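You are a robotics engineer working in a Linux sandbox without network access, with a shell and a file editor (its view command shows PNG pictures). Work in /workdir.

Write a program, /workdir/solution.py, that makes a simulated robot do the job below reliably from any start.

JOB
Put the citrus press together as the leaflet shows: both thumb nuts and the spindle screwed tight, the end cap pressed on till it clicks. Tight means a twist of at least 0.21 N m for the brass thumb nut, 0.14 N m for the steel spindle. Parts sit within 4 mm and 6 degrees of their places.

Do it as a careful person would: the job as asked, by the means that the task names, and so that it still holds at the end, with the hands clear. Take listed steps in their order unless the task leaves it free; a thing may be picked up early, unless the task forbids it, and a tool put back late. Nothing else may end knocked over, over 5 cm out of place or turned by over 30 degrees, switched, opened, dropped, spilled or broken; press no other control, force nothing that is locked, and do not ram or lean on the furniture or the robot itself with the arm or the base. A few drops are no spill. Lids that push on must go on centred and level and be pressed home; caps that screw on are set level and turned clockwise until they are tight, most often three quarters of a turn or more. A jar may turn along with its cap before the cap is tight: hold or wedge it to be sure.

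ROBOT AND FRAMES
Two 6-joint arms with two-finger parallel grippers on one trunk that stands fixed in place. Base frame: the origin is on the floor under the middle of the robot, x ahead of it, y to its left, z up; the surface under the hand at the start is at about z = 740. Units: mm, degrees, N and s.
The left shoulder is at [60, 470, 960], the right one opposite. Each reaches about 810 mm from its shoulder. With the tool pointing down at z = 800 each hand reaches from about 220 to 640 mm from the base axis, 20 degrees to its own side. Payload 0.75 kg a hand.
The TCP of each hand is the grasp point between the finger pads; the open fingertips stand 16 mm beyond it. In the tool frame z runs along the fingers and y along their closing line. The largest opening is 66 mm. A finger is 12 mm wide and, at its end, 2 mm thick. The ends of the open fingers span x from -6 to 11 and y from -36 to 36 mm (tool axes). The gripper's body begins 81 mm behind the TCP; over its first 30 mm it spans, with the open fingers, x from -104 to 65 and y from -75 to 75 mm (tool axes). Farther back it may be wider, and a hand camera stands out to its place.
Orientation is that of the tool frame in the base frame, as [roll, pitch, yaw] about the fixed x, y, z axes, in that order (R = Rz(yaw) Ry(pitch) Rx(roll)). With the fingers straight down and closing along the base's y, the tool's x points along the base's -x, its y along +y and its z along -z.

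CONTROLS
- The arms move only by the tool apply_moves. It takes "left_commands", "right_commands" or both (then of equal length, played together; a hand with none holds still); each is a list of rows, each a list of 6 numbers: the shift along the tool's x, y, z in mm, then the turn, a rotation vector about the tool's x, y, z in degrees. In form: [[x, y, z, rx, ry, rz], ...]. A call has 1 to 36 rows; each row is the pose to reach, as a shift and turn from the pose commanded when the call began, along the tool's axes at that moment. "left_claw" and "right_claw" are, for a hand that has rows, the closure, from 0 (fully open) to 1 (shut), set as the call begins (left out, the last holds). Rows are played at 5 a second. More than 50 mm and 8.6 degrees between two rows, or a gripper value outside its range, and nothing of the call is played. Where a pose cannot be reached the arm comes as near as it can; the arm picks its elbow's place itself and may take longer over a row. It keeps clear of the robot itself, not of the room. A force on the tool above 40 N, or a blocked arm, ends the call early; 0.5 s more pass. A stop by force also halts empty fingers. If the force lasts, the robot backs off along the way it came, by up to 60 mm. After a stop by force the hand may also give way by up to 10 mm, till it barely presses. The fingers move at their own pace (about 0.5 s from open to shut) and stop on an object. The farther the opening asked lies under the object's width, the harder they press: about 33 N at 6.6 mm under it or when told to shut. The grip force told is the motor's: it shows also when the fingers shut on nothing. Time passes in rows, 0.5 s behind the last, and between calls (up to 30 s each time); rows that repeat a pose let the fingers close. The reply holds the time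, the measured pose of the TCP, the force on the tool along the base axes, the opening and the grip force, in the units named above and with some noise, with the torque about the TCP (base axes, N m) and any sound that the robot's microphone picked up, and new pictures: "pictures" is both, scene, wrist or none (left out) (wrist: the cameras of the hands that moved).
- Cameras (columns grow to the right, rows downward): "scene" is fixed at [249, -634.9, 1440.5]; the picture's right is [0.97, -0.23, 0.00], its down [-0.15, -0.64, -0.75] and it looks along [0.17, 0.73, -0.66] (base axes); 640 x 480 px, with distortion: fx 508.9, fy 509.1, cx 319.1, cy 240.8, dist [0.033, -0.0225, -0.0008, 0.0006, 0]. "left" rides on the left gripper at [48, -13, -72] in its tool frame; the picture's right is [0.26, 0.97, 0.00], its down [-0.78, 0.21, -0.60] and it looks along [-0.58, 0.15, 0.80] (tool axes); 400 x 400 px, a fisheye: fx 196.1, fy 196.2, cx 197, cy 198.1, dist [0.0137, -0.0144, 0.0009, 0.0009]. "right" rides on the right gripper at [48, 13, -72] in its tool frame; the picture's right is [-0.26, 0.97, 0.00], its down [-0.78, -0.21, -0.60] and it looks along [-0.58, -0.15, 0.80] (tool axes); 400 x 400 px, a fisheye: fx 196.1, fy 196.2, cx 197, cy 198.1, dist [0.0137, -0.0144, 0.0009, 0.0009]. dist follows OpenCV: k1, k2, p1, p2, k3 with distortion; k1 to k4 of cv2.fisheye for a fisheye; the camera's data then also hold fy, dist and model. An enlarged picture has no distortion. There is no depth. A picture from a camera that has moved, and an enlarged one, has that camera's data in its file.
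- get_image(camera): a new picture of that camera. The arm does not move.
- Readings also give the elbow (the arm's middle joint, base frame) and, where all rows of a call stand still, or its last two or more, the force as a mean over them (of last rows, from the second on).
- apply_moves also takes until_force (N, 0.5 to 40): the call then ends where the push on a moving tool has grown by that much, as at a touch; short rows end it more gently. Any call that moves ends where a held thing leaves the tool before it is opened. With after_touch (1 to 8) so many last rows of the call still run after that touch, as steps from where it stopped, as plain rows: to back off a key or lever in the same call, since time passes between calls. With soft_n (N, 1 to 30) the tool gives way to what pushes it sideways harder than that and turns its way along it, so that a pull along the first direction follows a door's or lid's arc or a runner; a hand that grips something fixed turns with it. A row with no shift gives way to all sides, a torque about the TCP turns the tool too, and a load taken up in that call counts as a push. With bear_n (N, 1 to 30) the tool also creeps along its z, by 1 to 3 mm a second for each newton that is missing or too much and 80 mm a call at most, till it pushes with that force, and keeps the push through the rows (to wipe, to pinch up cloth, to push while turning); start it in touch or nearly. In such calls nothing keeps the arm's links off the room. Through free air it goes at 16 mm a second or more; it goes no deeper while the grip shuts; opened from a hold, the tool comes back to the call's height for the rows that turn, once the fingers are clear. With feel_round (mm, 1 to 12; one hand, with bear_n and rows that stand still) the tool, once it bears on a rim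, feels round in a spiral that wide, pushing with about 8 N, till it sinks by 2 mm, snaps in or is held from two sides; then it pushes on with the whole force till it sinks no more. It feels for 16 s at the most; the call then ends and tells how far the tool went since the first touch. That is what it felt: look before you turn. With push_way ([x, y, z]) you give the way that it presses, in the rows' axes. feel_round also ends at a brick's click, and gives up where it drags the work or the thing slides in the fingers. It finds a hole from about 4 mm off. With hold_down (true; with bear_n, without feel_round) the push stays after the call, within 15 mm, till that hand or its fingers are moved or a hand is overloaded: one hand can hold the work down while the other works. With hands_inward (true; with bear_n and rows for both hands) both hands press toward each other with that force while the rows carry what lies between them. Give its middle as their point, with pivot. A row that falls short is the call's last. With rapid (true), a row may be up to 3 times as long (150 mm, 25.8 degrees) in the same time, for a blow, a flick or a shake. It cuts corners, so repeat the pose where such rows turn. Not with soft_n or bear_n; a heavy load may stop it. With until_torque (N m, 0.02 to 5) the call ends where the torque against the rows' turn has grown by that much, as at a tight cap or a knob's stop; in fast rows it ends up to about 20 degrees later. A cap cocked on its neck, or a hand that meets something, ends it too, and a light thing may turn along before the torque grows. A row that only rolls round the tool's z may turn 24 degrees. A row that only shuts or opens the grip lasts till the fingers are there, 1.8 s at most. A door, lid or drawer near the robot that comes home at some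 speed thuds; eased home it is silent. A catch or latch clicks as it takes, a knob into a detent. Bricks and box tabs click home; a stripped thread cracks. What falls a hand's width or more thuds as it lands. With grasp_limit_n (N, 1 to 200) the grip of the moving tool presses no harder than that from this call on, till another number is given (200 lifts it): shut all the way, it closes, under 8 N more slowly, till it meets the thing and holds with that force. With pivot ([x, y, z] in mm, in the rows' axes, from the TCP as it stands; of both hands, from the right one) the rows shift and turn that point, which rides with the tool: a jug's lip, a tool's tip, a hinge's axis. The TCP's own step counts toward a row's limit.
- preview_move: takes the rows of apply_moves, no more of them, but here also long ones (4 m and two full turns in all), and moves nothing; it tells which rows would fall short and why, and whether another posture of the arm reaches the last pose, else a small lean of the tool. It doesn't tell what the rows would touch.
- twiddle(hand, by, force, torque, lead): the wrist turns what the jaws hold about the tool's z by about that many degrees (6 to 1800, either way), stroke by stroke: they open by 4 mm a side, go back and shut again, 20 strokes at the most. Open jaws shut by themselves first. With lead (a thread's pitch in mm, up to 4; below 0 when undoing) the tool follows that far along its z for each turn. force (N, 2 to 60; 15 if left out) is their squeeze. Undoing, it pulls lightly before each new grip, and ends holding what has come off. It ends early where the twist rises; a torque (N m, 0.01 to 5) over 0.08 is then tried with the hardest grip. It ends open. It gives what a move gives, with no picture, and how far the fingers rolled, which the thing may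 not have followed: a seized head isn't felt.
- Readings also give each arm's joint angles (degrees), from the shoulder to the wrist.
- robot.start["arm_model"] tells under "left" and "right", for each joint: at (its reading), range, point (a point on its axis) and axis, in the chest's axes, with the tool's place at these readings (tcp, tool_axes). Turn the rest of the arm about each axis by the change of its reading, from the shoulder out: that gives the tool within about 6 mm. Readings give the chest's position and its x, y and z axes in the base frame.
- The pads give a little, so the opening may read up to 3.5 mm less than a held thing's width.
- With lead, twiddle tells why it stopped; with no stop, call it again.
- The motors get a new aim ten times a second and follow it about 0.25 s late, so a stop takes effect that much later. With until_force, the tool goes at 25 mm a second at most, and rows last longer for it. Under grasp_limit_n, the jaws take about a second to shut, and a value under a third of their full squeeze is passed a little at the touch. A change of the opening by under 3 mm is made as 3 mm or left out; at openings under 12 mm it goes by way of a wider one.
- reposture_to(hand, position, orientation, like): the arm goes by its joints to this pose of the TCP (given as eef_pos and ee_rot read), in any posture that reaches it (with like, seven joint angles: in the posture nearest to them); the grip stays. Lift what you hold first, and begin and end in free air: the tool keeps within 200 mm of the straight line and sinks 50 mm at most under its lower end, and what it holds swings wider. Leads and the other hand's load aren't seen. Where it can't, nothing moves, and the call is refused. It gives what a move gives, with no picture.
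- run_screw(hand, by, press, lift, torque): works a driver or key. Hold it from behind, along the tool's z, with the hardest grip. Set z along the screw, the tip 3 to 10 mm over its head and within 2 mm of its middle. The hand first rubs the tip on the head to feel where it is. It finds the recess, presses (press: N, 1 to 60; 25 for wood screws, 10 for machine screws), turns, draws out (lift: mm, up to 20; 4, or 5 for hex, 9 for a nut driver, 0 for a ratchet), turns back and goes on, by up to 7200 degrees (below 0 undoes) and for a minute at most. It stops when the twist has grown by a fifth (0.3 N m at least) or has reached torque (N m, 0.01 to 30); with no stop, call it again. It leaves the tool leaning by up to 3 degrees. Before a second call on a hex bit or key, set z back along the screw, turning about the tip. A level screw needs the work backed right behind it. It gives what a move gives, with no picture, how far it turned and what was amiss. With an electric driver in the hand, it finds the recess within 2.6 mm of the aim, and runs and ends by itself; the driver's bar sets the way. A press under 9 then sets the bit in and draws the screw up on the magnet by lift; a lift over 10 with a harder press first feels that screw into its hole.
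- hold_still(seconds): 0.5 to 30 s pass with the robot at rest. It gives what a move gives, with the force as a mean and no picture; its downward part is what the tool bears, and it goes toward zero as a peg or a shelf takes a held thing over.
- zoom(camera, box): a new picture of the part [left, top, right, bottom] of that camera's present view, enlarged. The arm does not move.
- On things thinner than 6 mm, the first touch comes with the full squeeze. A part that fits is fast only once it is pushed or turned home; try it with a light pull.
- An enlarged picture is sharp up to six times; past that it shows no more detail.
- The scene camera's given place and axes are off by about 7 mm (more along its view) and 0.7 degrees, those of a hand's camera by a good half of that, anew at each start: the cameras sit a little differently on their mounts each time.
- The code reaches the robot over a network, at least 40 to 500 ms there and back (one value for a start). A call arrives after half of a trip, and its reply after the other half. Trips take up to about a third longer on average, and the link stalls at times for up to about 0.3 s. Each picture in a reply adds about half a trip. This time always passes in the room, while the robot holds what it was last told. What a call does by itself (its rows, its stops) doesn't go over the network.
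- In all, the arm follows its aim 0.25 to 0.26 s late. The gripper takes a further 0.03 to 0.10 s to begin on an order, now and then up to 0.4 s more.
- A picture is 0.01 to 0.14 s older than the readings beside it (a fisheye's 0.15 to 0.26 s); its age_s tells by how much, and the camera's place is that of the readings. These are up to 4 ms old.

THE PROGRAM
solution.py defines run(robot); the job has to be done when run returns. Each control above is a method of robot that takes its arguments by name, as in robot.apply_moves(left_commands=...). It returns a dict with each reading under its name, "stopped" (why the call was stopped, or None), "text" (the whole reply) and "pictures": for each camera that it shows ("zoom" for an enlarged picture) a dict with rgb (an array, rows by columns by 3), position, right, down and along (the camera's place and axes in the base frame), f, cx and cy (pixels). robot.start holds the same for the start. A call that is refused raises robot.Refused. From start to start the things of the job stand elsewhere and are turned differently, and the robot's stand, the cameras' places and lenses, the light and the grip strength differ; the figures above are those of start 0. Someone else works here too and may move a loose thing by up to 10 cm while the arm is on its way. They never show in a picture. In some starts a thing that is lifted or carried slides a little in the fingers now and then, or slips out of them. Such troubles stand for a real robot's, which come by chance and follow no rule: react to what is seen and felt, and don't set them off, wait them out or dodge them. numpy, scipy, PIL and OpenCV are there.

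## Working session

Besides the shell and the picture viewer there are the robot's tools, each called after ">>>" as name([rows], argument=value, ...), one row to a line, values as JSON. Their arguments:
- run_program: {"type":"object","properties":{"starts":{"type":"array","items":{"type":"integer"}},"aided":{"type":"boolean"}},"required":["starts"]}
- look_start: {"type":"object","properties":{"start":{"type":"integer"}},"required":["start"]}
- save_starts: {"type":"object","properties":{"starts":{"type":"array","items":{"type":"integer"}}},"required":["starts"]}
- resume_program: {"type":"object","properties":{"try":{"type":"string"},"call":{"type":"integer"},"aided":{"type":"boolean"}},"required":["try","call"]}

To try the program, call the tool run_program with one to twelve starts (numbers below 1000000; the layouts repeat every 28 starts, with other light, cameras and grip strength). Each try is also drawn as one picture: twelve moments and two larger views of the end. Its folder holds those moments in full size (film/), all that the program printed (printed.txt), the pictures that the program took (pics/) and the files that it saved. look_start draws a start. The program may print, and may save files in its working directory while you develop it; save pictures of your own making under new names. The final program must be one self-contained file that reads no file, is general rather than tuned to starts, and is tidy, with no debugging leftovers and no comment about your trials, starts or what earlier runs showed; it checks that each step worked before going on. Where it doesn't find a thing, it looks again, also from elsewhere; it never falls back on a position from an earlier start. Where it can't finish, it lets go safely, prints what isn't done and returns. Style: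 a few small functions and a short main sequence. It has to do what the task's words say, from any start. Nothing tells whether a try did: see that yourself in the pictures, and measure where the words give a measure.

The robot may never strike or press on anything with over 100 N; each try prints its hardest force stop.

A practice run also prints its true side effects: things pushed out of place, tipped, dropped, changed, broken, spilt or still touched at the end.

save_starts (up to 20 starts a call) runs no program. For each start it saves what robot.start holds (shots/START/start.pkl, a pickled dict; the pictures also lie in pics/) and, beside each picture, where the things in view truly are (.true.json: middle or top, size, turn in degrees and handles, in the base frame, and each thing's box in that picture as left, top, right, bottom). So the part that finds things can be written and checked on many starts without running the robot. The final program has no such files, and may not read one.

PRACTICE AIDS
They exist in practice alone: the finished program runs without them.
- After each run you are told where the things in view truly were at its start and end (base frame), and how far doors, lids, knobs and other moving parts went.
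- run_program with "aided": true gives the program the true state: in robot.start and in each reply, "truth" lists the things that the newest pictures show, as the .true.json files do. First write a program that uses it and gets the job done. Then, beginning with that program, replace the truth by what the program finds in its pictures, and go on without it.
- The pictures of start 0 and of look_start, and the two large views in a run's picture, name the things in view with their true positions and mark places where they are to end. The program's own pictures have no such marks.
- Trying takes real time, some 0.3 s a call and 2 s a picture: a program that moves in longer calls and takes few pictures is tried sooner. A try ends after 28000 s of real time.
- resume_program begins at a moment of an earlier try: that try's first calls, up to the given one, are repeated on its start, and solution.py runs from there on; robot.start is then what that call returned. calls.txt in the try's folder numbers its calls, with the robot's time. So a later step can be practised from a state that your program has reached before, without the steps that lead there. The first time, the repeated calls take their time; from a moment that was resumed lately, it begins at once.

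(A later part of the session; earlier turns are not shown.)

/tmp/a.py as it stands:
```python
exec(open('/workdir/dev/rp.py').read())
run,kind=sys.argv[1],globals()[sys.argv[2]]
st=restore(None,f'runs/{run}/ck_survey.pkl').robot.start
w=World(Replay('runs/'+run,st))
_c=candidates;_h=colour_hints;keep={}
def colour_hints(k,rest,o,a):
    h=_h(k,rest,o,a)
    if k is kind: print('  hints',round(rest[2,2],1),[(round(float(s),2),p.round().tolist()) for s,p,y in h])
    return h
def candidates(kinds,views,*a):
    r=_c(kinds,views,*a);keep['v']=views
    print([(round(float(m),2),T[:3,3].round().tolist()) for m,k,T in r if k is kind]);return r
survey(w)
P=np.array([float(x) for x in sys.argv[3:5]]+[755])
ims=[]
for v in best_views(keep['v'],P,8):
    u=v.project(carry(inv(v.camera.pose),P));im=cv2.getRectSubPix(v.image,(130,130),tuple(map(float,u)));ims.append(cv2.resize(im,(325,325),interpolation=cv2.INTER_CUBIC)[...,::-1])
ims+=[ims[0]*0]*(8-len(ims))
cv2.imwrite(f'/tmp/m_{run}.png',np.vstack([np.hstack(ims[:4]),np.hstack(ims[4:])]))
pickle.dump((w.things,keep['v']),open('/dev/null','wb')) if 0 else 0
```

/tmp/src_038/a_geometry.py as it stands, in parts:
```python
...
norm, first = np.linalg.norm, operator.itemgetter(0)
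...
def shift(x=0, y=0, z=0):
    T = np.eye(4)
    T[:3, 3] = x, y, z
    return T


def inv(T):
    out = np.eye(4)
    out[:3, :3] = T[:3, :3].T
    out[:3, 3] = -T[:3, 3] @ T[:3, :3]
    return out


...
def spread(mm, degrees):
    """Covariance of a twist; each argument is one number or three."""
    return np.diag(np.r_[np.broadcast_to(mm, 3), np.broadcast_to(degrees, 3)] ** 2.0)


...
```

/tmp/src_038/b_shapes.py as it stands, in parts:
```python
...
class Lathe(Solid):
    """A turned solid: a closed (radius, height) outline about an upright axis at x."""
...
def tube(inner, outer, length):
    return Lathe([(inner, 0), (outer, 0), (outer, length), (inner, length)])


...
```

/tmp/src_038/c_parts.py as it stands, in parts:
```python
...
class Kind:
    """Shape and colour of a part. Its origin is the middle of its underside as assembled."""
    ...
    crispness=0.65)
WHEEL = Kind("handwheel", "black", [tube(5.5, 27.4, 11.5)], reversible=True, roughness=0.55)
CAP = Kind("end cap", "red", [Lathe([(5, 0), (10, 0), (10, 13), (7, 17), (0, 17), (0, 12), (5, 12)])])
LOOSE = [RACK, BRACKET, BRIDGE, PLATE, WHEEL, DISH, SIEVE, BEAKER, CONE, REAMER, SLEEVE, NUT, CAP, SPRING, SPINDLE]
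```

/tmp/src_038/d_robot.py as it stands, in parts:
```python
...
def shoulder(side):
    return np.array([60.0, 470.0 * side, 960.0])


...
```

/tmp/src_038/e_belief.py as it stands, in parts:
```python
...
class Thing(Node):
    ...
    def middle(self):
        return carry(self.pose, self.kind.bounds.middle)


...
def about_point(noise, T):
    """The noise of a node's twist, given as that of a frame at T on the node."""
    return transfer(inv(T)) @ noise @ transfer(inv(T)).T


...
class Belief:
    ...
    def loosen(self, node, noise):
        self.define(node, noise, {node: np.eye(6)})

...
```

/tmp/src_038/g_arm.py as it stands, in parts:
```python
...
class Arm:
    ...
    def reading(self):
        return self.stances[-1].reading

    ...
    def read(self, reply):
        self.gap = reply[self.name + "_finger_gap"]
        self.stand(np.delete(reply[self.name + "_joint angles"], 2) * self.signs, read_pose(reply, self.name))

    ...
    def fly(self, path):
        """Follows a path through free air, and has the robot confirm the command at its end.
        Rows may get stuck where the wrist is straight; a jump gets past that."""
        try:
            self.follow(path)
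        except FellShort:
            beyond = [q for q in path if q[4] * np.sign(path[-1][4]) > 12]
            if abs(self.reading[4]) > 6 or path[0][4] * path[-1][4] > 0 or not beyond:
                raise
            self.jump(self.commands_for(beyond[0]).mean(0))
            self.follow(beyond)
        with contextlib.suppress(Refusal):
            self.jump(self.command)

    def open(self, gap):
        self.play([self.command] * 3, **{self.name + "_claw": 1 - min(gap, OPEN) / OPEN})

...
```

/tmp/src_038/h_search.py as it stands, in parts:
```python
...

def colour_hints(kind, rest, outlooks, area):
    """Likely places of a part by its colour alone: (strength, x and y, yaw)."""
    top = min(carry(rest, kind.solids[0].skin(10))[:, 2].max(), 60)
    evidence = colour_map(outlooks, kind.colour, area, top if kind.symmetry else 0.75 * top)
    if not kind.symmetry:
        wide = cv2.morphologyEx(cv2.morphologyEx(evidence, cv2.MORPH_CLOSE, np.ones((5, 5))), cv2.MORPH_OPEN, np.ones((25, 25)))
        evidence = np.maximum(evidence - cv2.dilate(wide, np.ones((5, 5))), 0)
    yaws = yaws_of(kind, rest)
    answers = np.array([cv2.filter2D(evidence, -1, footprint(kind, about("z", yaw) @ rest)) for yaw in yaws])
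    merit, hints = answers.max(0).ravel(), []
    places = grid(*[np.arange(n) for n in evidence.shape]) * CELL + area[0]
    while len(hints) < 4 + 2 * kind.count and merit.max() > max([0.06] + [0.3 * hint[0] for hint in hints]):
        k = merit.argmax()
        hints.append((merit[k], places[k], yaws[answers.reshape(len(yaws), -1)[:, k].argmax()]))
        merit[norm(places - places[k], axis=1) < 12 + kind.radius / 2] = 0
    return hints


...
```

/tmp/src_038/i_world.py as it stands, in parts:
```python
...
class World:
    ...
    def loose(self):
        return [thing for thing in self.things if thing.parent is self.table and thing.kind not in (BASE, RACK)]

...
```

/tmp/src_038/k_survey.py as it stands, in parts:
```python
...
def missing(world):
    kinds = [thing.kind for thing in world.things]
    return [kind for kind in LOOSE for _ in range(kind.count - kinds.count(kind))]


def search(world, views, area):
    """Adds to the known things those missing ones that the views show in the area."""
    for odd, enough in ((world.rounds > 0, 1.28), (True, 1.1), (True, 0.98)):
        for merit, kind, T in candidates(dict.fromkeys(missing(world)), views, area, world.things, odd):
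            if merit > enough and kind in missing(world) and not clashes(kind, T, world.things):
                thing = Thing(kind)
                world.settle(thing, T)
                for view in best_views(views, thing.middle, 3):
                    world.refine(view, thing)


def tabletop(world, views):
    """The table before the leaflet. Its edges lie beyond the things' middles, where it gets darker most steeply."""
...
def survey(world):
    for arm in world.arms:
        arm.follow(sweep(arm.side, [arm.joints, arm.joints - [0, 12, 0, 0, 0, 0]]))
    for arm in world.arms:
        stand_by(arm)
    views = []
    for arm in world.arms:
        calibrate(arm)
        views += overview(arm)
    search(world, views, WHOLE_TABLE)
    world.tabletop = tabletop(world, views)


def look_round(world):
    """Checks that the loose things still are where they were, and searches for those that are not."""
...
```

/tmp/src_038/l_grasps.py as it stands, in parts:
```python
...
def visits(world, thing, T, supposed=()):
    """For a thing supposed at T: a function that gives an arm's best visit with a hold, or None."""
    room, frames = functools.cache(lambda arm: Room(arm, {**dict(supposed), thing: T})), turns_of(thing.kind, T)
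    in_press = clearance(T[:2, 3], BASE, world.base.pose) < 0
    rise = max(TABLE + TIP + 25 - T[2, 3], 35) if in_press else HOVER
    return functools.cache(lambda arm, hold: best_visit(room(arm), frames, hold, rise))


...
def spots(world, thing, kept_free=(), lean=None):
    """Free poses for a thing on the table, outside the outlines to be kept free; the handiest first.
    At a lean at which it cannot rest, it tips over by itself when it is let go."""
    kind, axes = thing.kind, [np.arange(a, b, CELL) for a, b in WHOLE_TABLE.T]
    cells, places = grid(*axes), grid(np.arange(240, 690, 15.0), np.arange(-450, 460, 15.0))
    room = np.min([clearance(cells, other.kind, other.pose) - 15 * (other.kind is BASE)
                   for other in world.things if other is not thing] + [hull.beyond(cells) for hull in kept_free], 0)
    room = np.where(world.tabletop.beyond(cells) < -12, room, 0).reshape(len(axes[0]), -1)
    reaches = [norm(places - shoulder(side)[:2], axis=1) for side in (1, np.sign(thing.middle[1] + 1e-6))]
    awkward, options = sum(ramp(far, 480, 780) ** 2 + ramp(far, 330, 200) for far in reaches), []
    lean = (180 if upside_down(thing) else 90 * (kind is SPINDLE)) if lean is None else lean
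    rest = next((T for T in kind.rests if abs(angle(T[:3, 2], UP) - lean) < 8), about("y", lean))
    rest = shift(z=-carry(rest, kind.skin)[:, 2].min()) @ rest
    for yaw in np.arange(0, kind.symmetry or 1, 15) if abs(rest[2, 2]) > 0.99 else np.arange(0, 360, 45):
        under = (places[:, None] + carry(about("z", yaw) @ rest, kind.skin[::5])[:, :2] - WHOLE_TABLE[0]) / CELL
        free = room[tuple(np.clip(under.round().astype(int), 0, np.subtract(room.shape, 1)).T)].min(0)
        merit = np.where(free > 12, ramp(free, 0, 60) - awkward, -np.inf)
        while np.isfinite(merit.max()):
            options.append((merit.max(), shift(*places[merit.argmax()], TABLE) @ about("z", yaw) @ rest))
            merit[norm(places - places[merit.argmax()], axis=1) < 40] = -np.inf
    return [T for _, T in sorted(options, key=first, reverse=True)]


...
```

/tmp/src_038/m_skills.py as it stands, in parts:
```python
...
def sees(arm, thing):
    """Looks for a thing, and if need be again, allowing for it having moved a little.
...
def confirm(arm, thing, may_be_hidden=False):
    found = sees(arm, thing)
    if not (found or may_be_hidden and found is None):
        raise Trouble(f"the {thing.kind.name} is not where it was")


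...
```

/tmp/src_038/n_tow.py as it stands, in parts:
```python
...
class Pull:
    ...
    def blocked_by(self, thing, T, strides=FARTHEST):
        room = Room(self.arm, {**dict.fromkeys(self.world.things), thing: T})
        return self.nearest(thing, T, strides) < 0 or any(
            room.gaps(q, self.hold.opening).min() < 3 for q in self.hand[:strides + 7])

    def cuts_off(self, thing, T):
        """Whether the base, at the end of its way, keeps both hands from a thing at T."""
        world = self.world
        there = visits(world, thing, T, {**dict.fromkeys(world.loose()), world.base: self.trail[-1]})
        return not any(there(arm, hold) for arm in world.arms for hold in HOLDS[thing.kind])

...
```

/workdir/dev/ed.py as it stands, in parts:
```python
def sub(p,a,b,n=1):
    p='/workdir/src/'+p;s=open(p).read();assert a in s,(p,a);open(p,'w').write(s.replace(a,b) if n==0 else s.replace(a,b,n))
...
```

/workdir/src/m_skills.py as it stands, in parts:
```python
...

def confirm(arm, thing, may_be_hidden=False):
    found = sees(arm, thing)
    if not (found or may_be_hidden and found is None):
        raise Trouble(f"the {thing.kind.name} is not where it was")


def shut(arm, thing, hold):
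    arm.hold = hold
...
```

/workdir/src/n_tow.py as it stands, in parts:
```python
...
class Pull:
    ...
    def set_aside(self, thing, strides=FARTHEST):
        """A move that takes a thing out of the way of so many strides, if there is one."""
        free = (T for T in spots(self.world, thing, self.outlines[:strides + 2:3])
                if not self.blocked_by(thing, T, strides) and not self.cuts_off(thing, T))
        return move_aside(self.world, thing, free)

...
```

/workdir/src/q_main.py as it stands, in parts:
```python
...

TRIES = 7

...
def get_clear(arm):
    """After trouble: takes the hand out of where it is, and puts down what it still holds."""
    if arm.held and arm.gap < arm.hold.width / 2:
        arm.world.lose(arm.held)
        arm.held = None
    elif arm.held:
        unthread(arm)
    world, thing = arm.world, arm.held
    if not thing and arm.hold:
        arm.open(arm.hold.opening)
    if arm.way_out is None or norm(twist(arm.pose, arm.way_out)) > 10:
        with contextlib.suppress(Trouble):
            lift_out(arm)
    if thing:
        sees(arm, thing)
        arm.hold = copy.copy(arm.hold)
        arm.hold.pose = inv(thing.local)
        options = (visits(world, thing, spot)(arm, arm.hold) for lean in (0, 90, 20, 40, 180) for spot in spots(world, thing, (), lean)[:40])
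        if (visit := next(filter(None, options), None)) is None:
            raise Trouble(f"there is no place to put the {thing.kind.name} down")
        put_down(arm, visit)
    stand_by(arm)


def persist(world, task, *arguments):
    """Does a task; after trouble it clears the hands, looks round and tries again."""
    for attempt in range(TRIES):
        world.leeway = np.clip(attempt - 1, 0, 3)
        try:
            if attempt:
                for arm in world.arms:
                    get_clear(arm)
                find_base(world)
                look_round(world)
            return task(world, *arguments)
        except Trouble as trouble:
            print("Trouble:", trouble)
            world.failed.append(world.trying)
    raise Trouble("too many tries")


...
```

View /tmp/m.png

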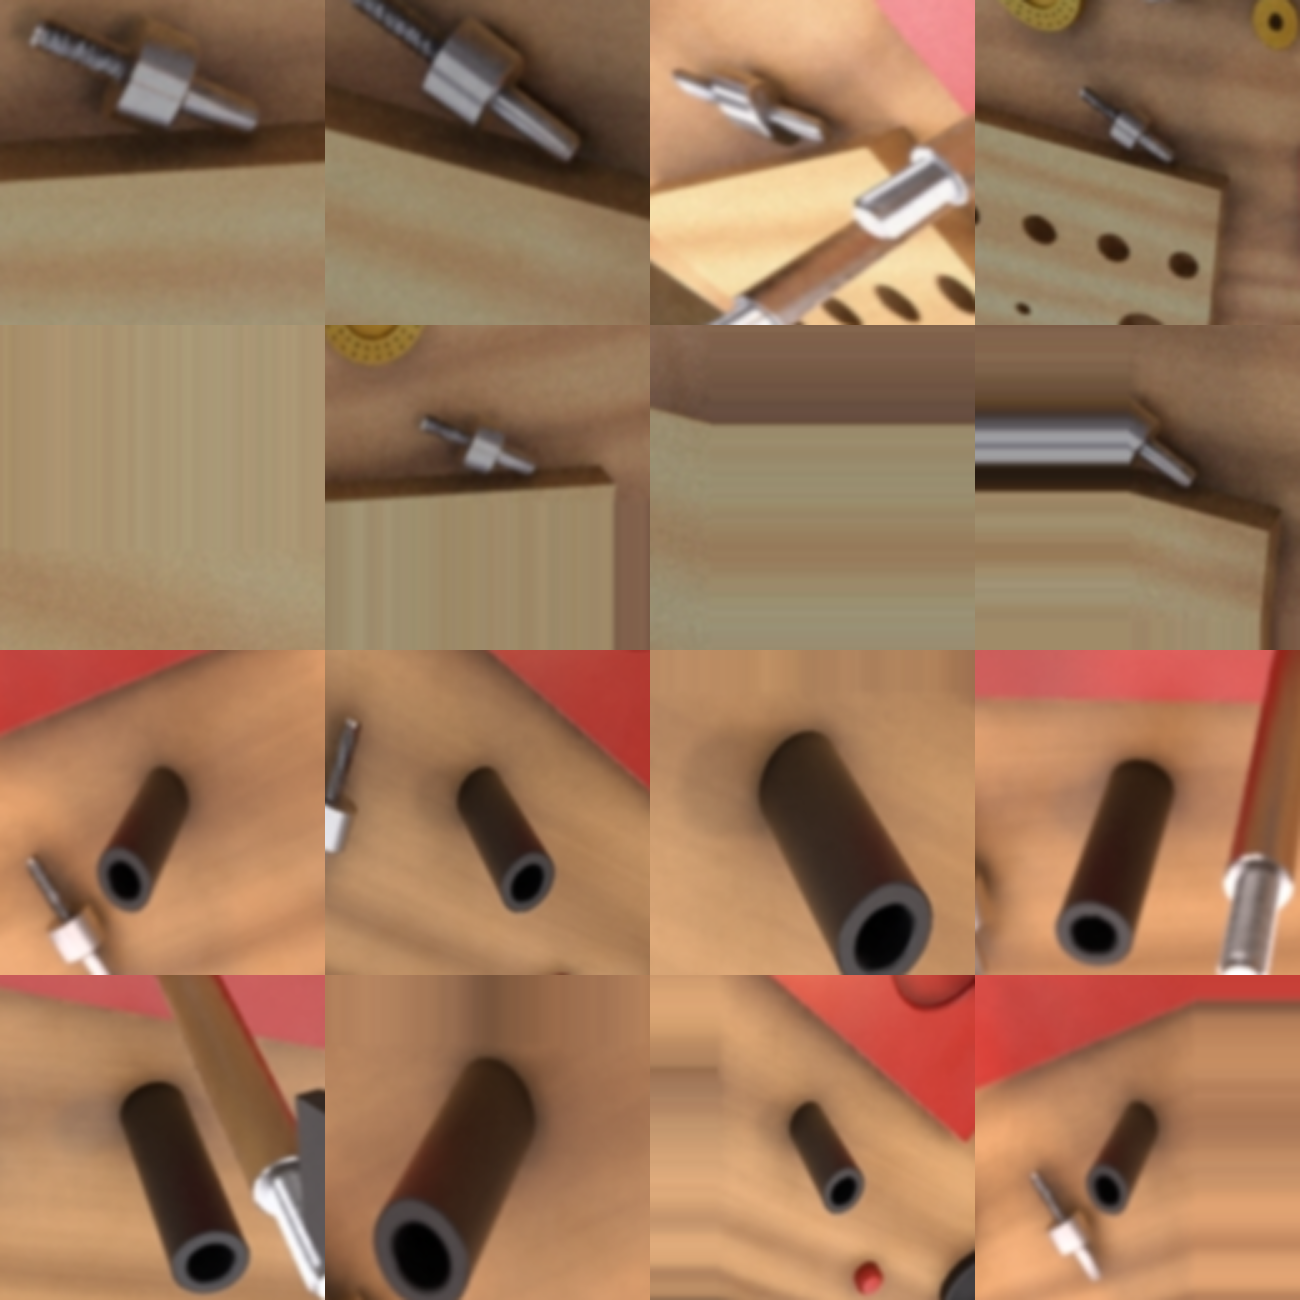

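```bash
cd /workdir; cat > /tmp/e39.py <<'EOF'
exec(open('dev/ed.py').read())
sub('c_parts.py','''WHEEL = Kind("handwheel", "black", [tube(5.5, 27.4, 11.5)], reversible=True, roughness=0.55)''',
'''WHEEL = Kind("handwheel", "black", [
    Lathe([(6.2, 0), (24, 0), (27.4, 2), (27.4, 10), (24, 12), (6.2, 12)])], reversible=True, roughness=0.55)''')
sub('m_skills.py','''def confirm(arm, thing, may_be_hidden=False):
    found = sees(arm, thing)
''','''def confirm(arm, thing, may_be_hidden=False):
    """Makes sure of a thing. A loose one may turn out to stand higher, on another part."""
    found = sees(arm, thing)
    if found is False and thing in arm.world.loose():
        arm.world.belief.loosen(thing, about_point(spread((0, 0, 6), 0), inv(thing.pose) @ shift(*thing.middle)))
        found = sees(arm, thing)
''')
sub('l_grasps.py','''    reaches = [norm(places - shoulder(side)[:2], axis=1) for side in (1, np.sign(thing.middle[1] + 1e-6))]
''','''    own_side = thing.parent.side if thing.parent in world.arms else np.sign(thing.middle[1] + 1e-6)
    reaches = [norm(places - shoulder(side)[:2], axis=1) for side in (1, own_side)]
''')
sub('q_main.py','''        options = (visits(world, thing, spot)(arm, arm.hold) for lean in (0, 90, 20, 40, 180) for spot in spots(world, thing, (), lean)[:40])
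''','''        options = (visits(world, thing, spot)(arm, arm.hold) for some in (slice(40), slice(40, 300))
                   for lean in (0, 90, 20, 40, 180) for spot in spots(world, thing, (), lean)[some])
''')
sub('q_main.py','TRIES = 7','TRIES = 9')
sub('q_main.py','world.failed.append(world.trying)','world.failed += [world.trying] * (3 if isinstance(trouble, FellShort) else 1)')
sub('n_tow.py','''                if not self.blocked_by(thing, T, strides) and not self.cuts_off(thing, T))''',
'''                if norm((T - thing.pose)[:2, 3]) > 20 and not self.blocked_by(thing, T, strides) and not self.cuts_off(thing, T))''')
sub('g_arm.py','''            beyond = [q for q in path if q[4] * np.sign(path[-1][4]) > 12]
            if abs(self.reading[4]) > 6 or path[0][4] * path[-1][4] > 0 or not beyond:
                raise
''','''            if abs(self.reading[4]) > 6 or path[0][4] * path[-1][4] > 0:
                raise
            beyond = [q for q in path if q[4] * np.sign(path[-1][4]) > 12] or path[-1:]
''')
sub('k_survey.py','(True, 1.1), (True, 0.98)):','(True, 1.1), (True, 0.98 - 0.04 * world.leeway)):')
sub('k_survey.py','''    world.tabletop = tabletop(world, views)
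''','''    world.tabletop = tabletop(world, views)
    if missing(world):
        look_round(world)
''')
sub('h_search.py','def colour_hints(kind, rest, outlooks, area):','def colour_hints(kind, rest, outlooks, area, most):')
sub('h_search.py','while len(hints) < 4 + 2 * kind.count and','while len(hints) < most and')
sub('h_search.py','colour_hints(kind, rest, outlooks, area):\n                near','colour_hints(kind, rest, outlooks, area, 4 + (2 + 4 * odd) * kind.count):\n                near')
EOF
python3 /tmp/e39.py; sed -i 's/def colour_hints(k,rest,o,a):/def colour_hints(k,rest,o,a,m):/; s/_h(k,rest,o,a)/_h(k,rest,o,a,m)/; s/^survey(w)/look_round=lambda w:0\nsurvey(w);print([k.name for k in missing(w)])/' /tmp/a.py; time python3 /tmp/a.py 038_start40 SLEEVE 545 14 | cut -c1-500
```

```text
  hints 1.0 [(0.56, [689.0, -128.0]), (0.54, [689.0, 124.0]), (0.4, [422.0, -269.0]), (0.38, [323.0, 121.0]), (0.33, [299.0, 34.0]), (0.33, [323.0, -356.0]), (0.32, [419.0, -326.0]), (0.3, [680.0, -20.0])]
[]
  hints 1.0 [(0.56, [689.0, -128.0]), (0.54, [689.0, 124.0]), (0.4, [422.0, -269.0]), (0.38, [323.0, 121.0]), (0.32, [353.0, 127.0]), (0.32, [419.0, -326.0]), (0.3, [680.0, -20.0]), (0.3, [596.0, -230.0]), (0.3, [416.0, -161.0]), (0.27, [419.0, -215.0]), (0.26, [665.0, 58.0]), (0.24, [539.0, 13.0]), (0.22, [647.0, -380.0]), (0.22, [371.0, -98.0]), (0.2, [752.0, 232.0]), (0.18, [710.0, -35.0])]
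  hints 0.0 [(0.28, [548.0, 25.0]), (0.26, [545.0, 7.0]), (0.26, [557.0, 43.0]), (0.24, [548.0, -17.0]), (0.24, [674.0, -386.0]), (0.23, [692.0, -386.0]), (0.23, [602.0, -236.0]), (0.23, [563.0, -2.0]), (0.22, [620.0, -245.0]), (0.21, [566.0, 25.0]), (0.2, [527.0, 1.0]), (0.2, [605.0, -257.0]), (0.2, [620.0, -221.0]), (0.2, [431.0, -305.0]), (0.19, [656.0, -386.0]), (0.18, [530.0, 25.0])]
[(1.66, [545.0, 13.0, 740.0]), (1.63, [599.0, -232.0, 740.0]), (0.74, [690.0, -25.0, 740.0]), (0.67, [699.0, -26.0, 740.0]), (0.66, [643.0, -382.0, 751.0]), (0.64, [619.0, -382.0, 751.0]), (0.63, [631.0, -382.0, 751.0]), (0.56, [374.0, -94.0, 740.0]), (0.52, [539.0, 23.0, 751.0]), (0.42, [661.0, -272.0, 751.0]), (0.38, [409.0, -247.0, 786.0]), (0.35, [405.0, -158.0, 758.0])]
[]
[]
real	0m33.430s
user	0m36.098s
sys	0m0.136s
```

```bash
cd /workdir; ls; cat mk.sh; wc -l src/*.py; ls runs | tail -30
```

```text
dev
dl.sh
mk.sh
mont.py
pics
runs
shots
sm.py
solution.py
src
start0
tab.py
v
#!/bin/bash
# mk.sh [dev files]: builds solution.py
cd /workdir
if [ $# = 0 ]; then cat src/[a-z]_*.py > solution.py; else cat src/[a-z]_*.py dev/show.py dev/dbg.py "$@" > solution.py; fi
python3 -c "exec(open('solution.py').read())" && wc -l solution.py
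   128 src/a_geometry.py
   136 src/b_shapes.py
    94 src/c_parts.py
   102 src/d_robot.py
   132 src/e_belief.py
   235 src/f_pictures.py
   175 src/g_arm.py
   145 src/h_search.py
    71 src/i_world.py
    96 src/j_ways.py
   151 src/k_survey.py
   175 src/l_grasps.py
   140 src/m_skills.py
   143 src/n_tow.py
   135 src/o_fitting.py
   107 src/p_screwing.py
    90 src/q_main.py
  2255 total
036_start14
036_start20
036_start21
036_start24
036_start25
036_start26
036_start27
036_start28
036_start29
036_start30
036_start32
036_start33
037_start14
037_start24
037_start25
037_start27
037_start29
037_start33
038_start31
038_start34
038_start35
038_start36
038_start37
038_start38
038_start39
038_start40
038_start41
038_start42
038_start43
038_start56
```

```bash
cd /workdir; cat src/a_geometry.py src/b_shapes.py src/c_parts.py src/d_robot.py
```

```text
"""Put the citrus press together.

Every part has a shape model whose edges are fitted to the pictures. One Kalman filter
holds the parts' poses together with the errors of the joints and cameras, so each look
also calibrates the robot. Grasps and ways are checked against the same models.
Units are mm and degrees; a pose is a 4 x 4 matrix; a twist is a shift and a rotation
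vector along a pose's own axes.
"""
import contextlib
import copy
import functools
import itertools
import operator
import re
from collections import namedtuple

import cv2
import numpy as np
from scipy.ndimage import maximum_filter
from scipy.spatial import ConvexHull
from scipy.spatial.transform import Rotation

TABLE = 740.0
UP = np.array([0.0, 0.0, 1.0])


class Trouble(Exception):
    """A step did not work."""


class Refusal(Trouble):
    """The robot refused a call, and nothing moved."""


class FellShort(Trouble):
    """An arm could not follow its rows."""


# ---------------------------------------------------------------- geometry

norm, first = np.linalg.norm, operator.itemgetter(0)


def unit(v):
    return v / np.maximum(norm(v, axis=-1, keepdims=True), 1e-9)


def pose(shift=(0, 0, 0), turn=(0, 0, 0)):
    T = np.eye(4)
    T[:3, :3] = cv2.Rodrigues(np.radians(np.asarray(turn, float)))[0]
    T[:3, 3] = shift
    return T


def about(axis, angle):
    """A turn about the x, y or z axis."""
    i, j = {"x": (1, 2), "y": (2, 0), "z": (0, 1)}[axis]
    T = np.eye(4)
    T[i, i] = T[j, j] = np.cos(np.radians(angle))
    T[j, i] = np.sin(np.radians(angle))
    T[i, j] = -T[j, i]
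    return T


def shift(x=0, y=0, z=0):
    T = np.eye(4)
    T[:3, 3] = x, y, z
    return T


def inv(T):
    out = np.eye(4)
    out[:3, :3] = T[:3, :3].T
    out[:3, 3] = -T[:3, 3] @ T[:3, :3]
    return out


def carry(T, points):
    return np.asarray(points) @ T[:3, :3].T + T[:3, 3]


def twist(A, B):
    """The twist that takes pose A to pose B."""
    D = inv(A) @ B
    return np.r_[D[:3, 3], np.degrees(Rotation.from_matrix(D[:3, :3]).as_rotvec())]


def moved(T, by):
    return T @ pose(by[:3], by[3:])


def transfer(T):
    """Maps a frame's twist to that of a frame fixed to it at T."""
    R = T[:3, :3].T
    return np.block([[R, np.radians(R @ np.cross(np.eye(3), T[:3, 3]).T)], [np.zeros((3, 3)), R]])


def angle(a, b):
    return np.degrees(np.arccos(np.clip(unit(a) @ unit(b), -1, 1)))


def heading(v):
    return np.degrees(np.arctan2(v[1], v[0]))


def leaning(place, yaw=0, tilt=0, spin=0):
    """A tool pose whose fingers lean from straight down toward the heading yaw."""
    return shift(*place) @ about("z", yaw) @ about("y", 180 - tilt) @ about("z", spin)


def pointing(place, target, spin=0):
    way = np.subtract(target, place)
    return leaning(place, heading(way), angle(way, -UP), spin)


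def spread(mm, degrees):
    """Covariance of a twist; each argument is one number or three."""
    return np.diag(np.r_[np.broadcast_to(mm, 3), np.broadcast_to(degrees, 3)] ** 2.0)


def grid(*axes):
    return np.stack(np.meshgrid(*axes, indexing="ij"), -1).reshape(-1, len(axes))


def ramp(x, zero, one):
    return np.clip((x - zero) / (one - zero), 0, 1)


# ---------------------------------------------------------------- shapes
# Edges are rows of a point and its tangent; a skin is points all over the surface.

RAY_STEPS = np.r_[np.arange(0.8, 8, 0.8), np.arange(8, 60, 2.0), np.arange(60, 260, 4.0)]


def segment(a, b, step):
    way = np.subtract(b, a)
    count = int(norm(way) / step + 0.5)
    share = (np.arange(count)[:, None] + 0.5) / max(count, 1)
    return np.c_[a + share * way, np.tile(unit(way), (count, 1))]


def circle(x, radius, z, step, y=0):
    count = max(12, int(2 * np.pi * radius / step))
    a = (np.arange(count) + 0.5) * 2 * np.pi / count
    c, s = np.cos(a), np.sin(a)
    return np.c_[x + radius * c, y + radius * s, np.full(count, z), -s, c, np.zeros(count)]


class Solid:
    def hides(self, points, eye):
        way = eye - points
        far = norm(way, axis=1, keepdims=True)
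        steps = np.minimum(RAY_STEPS, far)[..., None]
        return self.holds(points[:, None] + steps * (way / far)[:, None]).any(1)


class Lathe(Solid):
    """A turned solid: a closed (radius, height) outline about an upright axis at x."""

    def __init__(self, outline, x=0):
        self.x, self.outline = x, np.array(outline, float)
        self.sides = np.roll(self.outline, -1, 0) - self.outline
        self.normals = unit(self.sides[:, ::-1] * [1, -1])
        self.sharp = (self.normals * np.roll(self.normals, 1, 0)).sum(1) < 0.82
        self.bottom = self.outline[:, 1].min() - 1
        cells = (self.outline - [0, self.bottom]) * 4
        section = np.zeros(cells.max(0)[::-1].astype(int) + 5, np.uint8)
        cv2.fillPoly(section, [np.int32(np.round(cells * 16))], 1, shift=4)
        self.section = cv2.erode(section, np.ones((3, 3))) > 0

    def holds(self, points):
        rows, columns = self.section.shape
        r = np.hypot(points[..., 0] - self.x, points[..., 1]) * 4 + 0.5
        z = (points[..., 2] - self.bottom) * 4 + 0.5
        return self.section[np.clip(z, 0, rows - 1).astype(int), np.minimum(r, columns - 1).astype(int)]

    def skin(self, step):
        spots = [corner + share * side for corner, side in zip(self.outline, self.sides)
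                 for share in np.arange(0, 0.99, 1 / np.ceil(norm(side) / step))]
        return np.vstack([circle(self.x, r, z, step)[:, :3] for r, z in spots])

    def edges(self, eye, step):
        eye = eye - [self.x, 0, 0]
        far, rows = np.hypot(*eye[:2]), []
        for k, ((r, z), (dr, dz), (nr, nz)) in enumerate(zip(self.outline, self.sides, self.normals)):
            if r > 0:
                ring = circle(self.x, r, z, step)
                outward = ring[:, 4] * eye[0] - ring[:, 3] * eye[1] - r
                one, other = (n[0] * outward + n[1] * (eye[2] - z) > 0 for n in self.normals[[k - 1, k]])
                rows.append(ring[one | other if self.sharp[k] else one ^ other])
            grazing = nr * r - nz * (eye[2] - z)
            if abs(grazing) < nr * far:
                for a in np.radians(heading(eye)) + np.array([-1, 1]) * np.arccos(grazing / (nr * far)):
                    c, s = np.cos(a), np.sin(a)
                    start = np.array([self.x + r * c, r * s, z])
                    rows.append(segment(start, start + [dr * c, dr * s, dz], step))
        return np.vstack(rows)


def tube(inner, outer, length):
    return Lathe([(inner, 0), (outer, 0), (outer, length), (inner, length)])


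class Slab(Solid):
    """A block lying on z = 0, with holes (x, y, radius, height of the floor)."""

    def __init__(self, length, width, height, holes):
        self.size, self.holes = np.array([length / 2, width / 2, height]), holes

    def holds(self, points):
        x, y, z = np.moveaxis(points, -1, 0)
        inside = (abs(x) < self.size[0] - 0.2) & (abs(y) < self.size[1] - 0.2)
        inside &= (z > 0.2) & (z < self.size[2] - 0.2)
        for hx, hy, radius, floor in self.holes:
            inside &= (np.hypot(x - hx, y - hy) > radius + 0.2) | (z < floor - 0.2)
        return inside

    def skin(self, step):
        low = self.size * [-1, -1, 0]
        points = grid(*[np.linspace(a, b, int((b - a) / step) + 2) for a, b in zip(low, self.size)])
        points = points[((points == low) | (points == self.size)).any(1)]
        return points[self.holds(np.clip(points, low + 1, self.size - 1))]

    def edges(self, eye, step):
        corners = grid([-1, 1], [-1, 1], [0, 1]) * self.size
        rows = [segment(a, b, step) for a, b in itertools.combinations(corners, 2) if (a != b).sum() == 1]
        rows += [circle(x, r, z, step / 1.5, y) for x, y, r, floor in self.holes for z in (floor, self.size[2])]
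        return np.vstack(rows)


class Hull:
    """A convex solid round the given corners."""

    def __init__(self, corners):
        self.corners = np.array(corners, float)
        self.planes = np.unique(ConvexHull(self.corners).equations.round(5), axis=0)
        self.middle = (self.corners.min(0) + self.corners.max(0)) / 2
        self.radius = norm(self.corners - self.middle, axis=1).max()

    def skin(self):
        return np.vstack([np.linspace(a, b, int(norm(a - b) / 20) + 2)
                          for a, b in itertools.combinations(self.corners, 2)])

    def heights(self, points):
        """How far the points lie over each face."""
        return self.planes[:, :-1] @ np.atleast_2d(points).T + self.planes[:, -1:]

    def beyond(self, points):
        """How far, at least, each point lies outside."""
        return self.heights(points).max(0)

    def hides(self, points, eye):
        near, far = self.heights(points), self.heights(eye)
        crossing = near / np.where(abs(near - far) < 1e-9, 1e-9, near - far)
        enters = np.where(near > 0, np.where(far > 0, 2, crossing), 0).max(0)
        leaves = np.where((far > 0) & (near <= 0), crossing, 1).min(0)
        return (enters < leaves) & (far.max() > 3)


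def box(xs, ys, zs):
    return Hull(grid(xs, ys, zs))


# ---------------------------------------------------------------- the parts

COLUMN = 58.0  # from the base's middle to each column
TIP = 235.0  # height of the columns
RACK_HOLES = [(-30, y, 11.8, 5) for y in (-81, -27, 27, 81)] + [(50, 50, 22.8, 5), (50, -50, 6.3, 5)]


class Kind:
    """Shape and colour of a part. Its origin is the middle of its underside as assembled."""

    def __init__(self, name, colour, solids, count=1, symmetry=0, reversible=False, crispness=1.0, roughness=0.25):
        self.name, self.colour, self.solids, self.count = name, colour, solids, count
        self.symmetry = symmetry  # the turn after which it looks the same; 0 for a round part
        self.reversible = reversible  # whether it is the same upside down
        self.crispness = crispness  # how much of the modelled edges shows in pictures
        self.roughness = roughness  # how far its outline strays from the model
        self.skin = np.vstack([solid.skin(5) for solid in solids])
        self.outlines = [skin[ConvexHull(skin).vertices] for skin in (solid.skin(8) for solid in solids)]
        low, high = self.skin.min(0), self.skin.max(0)
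        self.bounds = box(*np.c_[low, high])
        self.height, self.radius = high[2], norm(self.skin[:, :2], axis=1).max()

    def rests(self):
        """The poses in which it may lie on z = 0, its middle over the origin; the upright one first."""
        if self.symmetry:
            return [np.eye(4)]
        outline = np.vstack([self.solids[0].outline * [sign, 1] for sign in (1, -1)])
        hull, centre, rests = ConvexHull(outline), [0, self.skin[:, 2].mean()], [np.eye(4)]
        for (a, b), (nr, nz, offset) in zip(outline[hull.simplices], hull.equations):
            steady = norm(a - b) > -0.45 * (centre[1] * nz + offset) and 0 < (centre - a) @ (b - a) < (b - a) @ (b - a)
            if steady and nr > -1e-6 and -0.99 < nz < 1.01 - 0.1 * self.reversible:
                T = shift(z=-offset) @ about("y", 90 + heading((nr, nz)))
                rests.append(shift(-carry(T, self.bounds.middle)[0]) @ T)
        return sorted(rests, key=lambda T: -T[2, 2])

    def at_rest(self, T):
        """The pose of rest on the table that is nearly T; None if there is none."""
        middle = carry(T, self.bounds.middle)
        for rest in self.rests:
            off, height = angle(T[:3, 2], UP) - angle(rest[:3, 2], UP), TABLE + carry(rest, self.bounds.middle)[2]
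            if abs(off) < 5 and abs(middle[2] - height) < 2:
                return pose((*middle[:2], height), off * unit(np.cross(T[:3, 2], UP))) @ shift(*-middle) @ T
        return None

    def holds(self, points):
        return np.any([solid.holds(points) for solid in self.solids], 0)

    def hides(self, points, eye):
        hidden = self.bounds.hides(points, eye)
        hidden[hidden] = np.any([solid.hides(points[hidden], eye) for solid in self.solids], 0)
        return hidden

    def edges(self, eye, step):
        rows = np.vstack([solid.edges(eye, step) for solid in self.solids])
        return rows[~np.any([solid.hides(rows[:, :3], eye) for solid in self.solids], 0)]


def bar(width, height, hole, middle_hole=None):
    holes = [(-COLUMN, 0, hole, 0), (COLUMN, 0, hole, 0)]
    return Slab(152, width, height, holes + ([(0, 0, middle_hole, 0)] if middle_hole else []))


def column(x):
    return Lathe([(0, 20), (6, 20), (6, 206.5), (4, 206.5), (4, 234), (3, TIP), (0, TIP)], x)


BASE = Kind("base", "red", [Slab(170, 110, 20, [(0, 0, 29.8, 15)]), column(-COLUMN), column(COLUMN)], symmetry=180)
RACK = Kind("rack", "pine", [Slab(200, 210, 35, RACK_HOLES)], symmetry=360)
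DISH = Kind("drip dish", "black", [Lathe([(0, 0), (29, 0), (29, 14), (25.4, 14), (25.4, 3), (0, 3)])])
BEAKER = Kind("beaker", "steel", [Lathe([(0, 0), (22.5, 0), (28, 60), (26.6, 60), (21.2, 2), (0, 2)])])
SLEEVE = Kind("sleeve", "black", [tube(6.6, 11, 85)], count=2, reversible=True)
BRACKET = Kind("bracket", "red", [bar(58, 8, 6.8, 22.2)], symmetry=180)
CONE = Kind("juice cone", "steel", [
    Lathe([(4, 0), (7, 0), (20, 19.5), (29, 19.5), (29, 29), (19.3, 29), (18.3, 28), (18.3, 21)])])
SIEVE = Kind("pip sieve", "brass", [
    Lathe([(0, 0), (17, 0), (17, 7), (27, 7), (27, 16), (15.6, 16), (15.6, 9), (0, 9)])])
REAMER = Kind("reamer", "white", [Lathe([
    (0, 0), (13.8, 0), (13.8, 7.4), (18.8, 7.4), (18.8, 11), (18, 19), (13.9, 26), (9.9, 31.7), (3.5, 35.3), (0, 35.3)])],
    roughness=0.5)
SPRING = Kind("spring", "steel", [tube(8, 9.8, 55)], count=2, reversible=True, crispness=0.7)
PLATE = Kind("press plate", "steel", [
    bar(30, 8, 6.8), Lathe([(0, 0), (28, 0), (28, 4), (27, 10), (20, 16.5), (11, 21), (0, 22)])], symmetry=180, crispness=0.75)
BRIDGE = Kind("bridge", "red", [bar(30, 14, 4.5, 5.5)], symmetry=180)
NUT = Kind("thumb nut", "brass", [Lathe([(4.2, 0), (7.7, 0), (7.7, 5.5), (14.7, 5.5), (14.7, 15), (4.2, 15)])], count=2, roughness=0.35)
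SPINDLE = Kind("spindle", "steel", [
    Lathe([(0, 0), (4.8, 0), (4.8, 27.5), (13, 27.5), (13, 42.5), (12, 43.5), (5, 43.5), (5, 65), (3, 67), (0, 67)])],
    crispness=0.65)
WHEEL = Kind("handwheel", "black", [
    Lathe([(6.2, 0), (24, 0), (27.4, 2), (27.4, 10), (24, 12), (6.2, 12)])], reversible=True, roughness=0.55)
CAP = Kind("end cap", "red", [Lathe([(5, 0), (10, 0), (10, 13), (7, 17), (0, 17), (0, 12), (5, 12)])])
LOOSE = [RACK, BRACKET, BRIDGE, PLATE, WHEEL, DISH, SIEVE, BEAKER, CONE, REAMER, SLEEVE, NUT, CAP, SPRING, SPINDLE]


# ---------------------------------------------------------------- the robot's build
# Joints: waist, shoulder, elbow, forearm roll, wrist, hand roll.

SIDES = {"left": 1, "right": -1}
UPPER_ARM, ELBOW_BEND, FOREARM, HAND = 305.85, 11.23, 300.0, 199.7
JOINT_RANGE = np.array([[-175, -104, 2, -175, -105, -175], [175, 70, 178, 175, 126, 175]])
JOINT_AXES = [2, 1, 1, 2, 1, 2]
OPEN = 66.0
FINGERTIP = 16.0
PAD = shift(2, 0, 11)  # where the fingers hold a small thing
ARM_HULLS = {1: box((-35, 35), (-30, 30), (0, 320)), 2: box((-28, 28), (-38, 38), (-30, 300)),
             4: box((-25, 25), (-30, 30), (-20, 70))}
PLATFORM = box((-250, 180), (-620, 620), (780, 835))


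def shoulder(side):
    return np.array([60.0, 470.0 * side, 960.0])


def links(side, q):
    """The frames of the six joints and of the tool."""
    frames = [shift(*shoulder(side)) @ about("z", q[0])]
    for length, axis, turn in ((0, "y", q[1] + ELBOW_BEND), (UPPER_ARM, "y", q[2] - ELBOW_BEND),
                               (FOREARM, "z", q[3]), (0, "y", q[4]), (0, "z", q[5]), (HAND, "z", 0)):
        frames.append(frames[-1] @ shift(z=length) @ about(axis, turn))
    return frames


def tool_at(side, q):
    return links(side, q)[-1]


def jacobian(side, q):
    """The tool's twist for a degree of each joint."""
    *frames, tool = links(side, q)
    return np.array([transfer(inv(F) @ tool)[:, 3 + axis] for F, axis in zip(frames, JOINT_AXES)]).T


def postures(side, T):
    """Both sets of joint angles, elbow up, that put the tool at T, or as near as the arm is long."""
    wrist = T[:3, 3] - HAND * T[:3, 2] - shoulder(side)
    bend = np.arccos(np.clip((wrist @ wrist - UPPER_ARM ** 2 - FOREARM ** 2) / (2 * UPPER_ARM * FOREARM), -1, 1))
    raised = angle(wrist, UP) - np.degrees(np.arctan2(FOREARM * np.sin(bend), UPPER_ARM + FOREARM * np.cos(bend)))
    R = inv(about("z", heading(wrist)) @ about("y", raised + np.degrees(bend))) @ T
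    q = np.array([heading(wrist), raised - ELBOW_BEND, np.degrees(bend) + ELBOW_BEND,
                  heading(R[:2, 2]), angle(R[:3, 2], UP), heading([-R[2, 0], R[2, 1]])])
    flipped = np.r_[q[:3], q[3] % 360 - 180, -q[4], q[5] % 360 - 180]
    return [q, flipped]


def weight_on_joints(q):
    """Roughly the torque of the arm's own weight on the shoulder and the elbow, in N m."""
    elbow, wrist, tool = (links(1, np.r_[0, q[1:]])[k][0, 3] - 60 for k in (2, 3, 6))
    beyond = 1.1 * wrist + 0.35 * tool
    return 9.81e-3 * np.array([0, beyond + 0.82 * elbow, beyond - 1.45 * elbow, 0, 0, 0])


def ease(q):
    """How far the joints are from their stops, from a stretched elbow and from a straight wrist."""
    return min(*(q - JOINT_RANGE[0]), *(JOINT_RANGE[1] - q), q[2] - ELBOW_BEND - 10, abs(q[4]))


def straight(side, q, T, step=15):
    """Joint angles along the straight way from q to the tool pose T; None if the arm cannot go it."""
    start, path = tool_at(side, q), [q]
    way = twist(start, T)
    count = int(max(norm(way[:3]) / step, norm(way[3:]) / 4)) + 1
    for k in range(count):
        path.append(min(postures(side, moved(start, way * (k + 1) / count)), key=lambda q: norm(q - path[-1])))
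    smooth = abs(np.diff(path, axis=0)).max() < 15 + step / 2
    return path[1:] if smooth and min(map(ease, path[1:])) > -6 else None


def sweep(side, route, pace=1.0):
    """Joint angles, a row apart, along straight legs between sets of joint angles."""
    path = []
    for start, end in itertools.pairwise(route):
        speeds = np.array([jacobian(side, q) @ (end - start) for q in np.linspace(start, end, 5)])
        rows = max(norm(speeds[:, :3], axis=1).max() / 32, norm(speeds[:, 3:], axis=1).max() / 6, abs(end - start).max() / 9)
        path += list(np.linspace(start, end, int(rows / pace) + 2)[1:])
    return path


def finger(sign, gap):
    sections = (((-3, 11), (0, 2), FINGERTIP), ((-24, 32), (3, 22), -48), ((-16, 20), (3, 24), -82))
    return Hull([(x, sign * (gap / 2 + y), z) for xs, ys, z in sections for x in xs for y in ys])


@functools.cache
def gripper(side, gap):
    """The hand as convex pieces in the tool's frame: two fingers, rail, motor, lever and camera."""
    lever = [(x, y, z) for x, z in ((-104, -96), (-111, -128), (-62, -118), (-30, -125), (-30, -150)) for y in (-25, 25)]
    return [finger(1, gap), finger(-1, gap), box((-16, 20), (-75, 75), (-104, -81)),
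            box((-32, 30), (-28, 28), (-165, -95)), Hull(lever), box((20, 68), (-side * 27, -side), (-92, -68))]


def arm_pieces(side, q, gap):
    """The whole arm as (pose, hull) pairs, the hand's first."""
    frames = links(side, q)
    return [(frames[6], hull) for hull in gripper(side, round(gap))] + [(frames[k], ARM_HULLS[k]) for k in ARM_HULLS]
```

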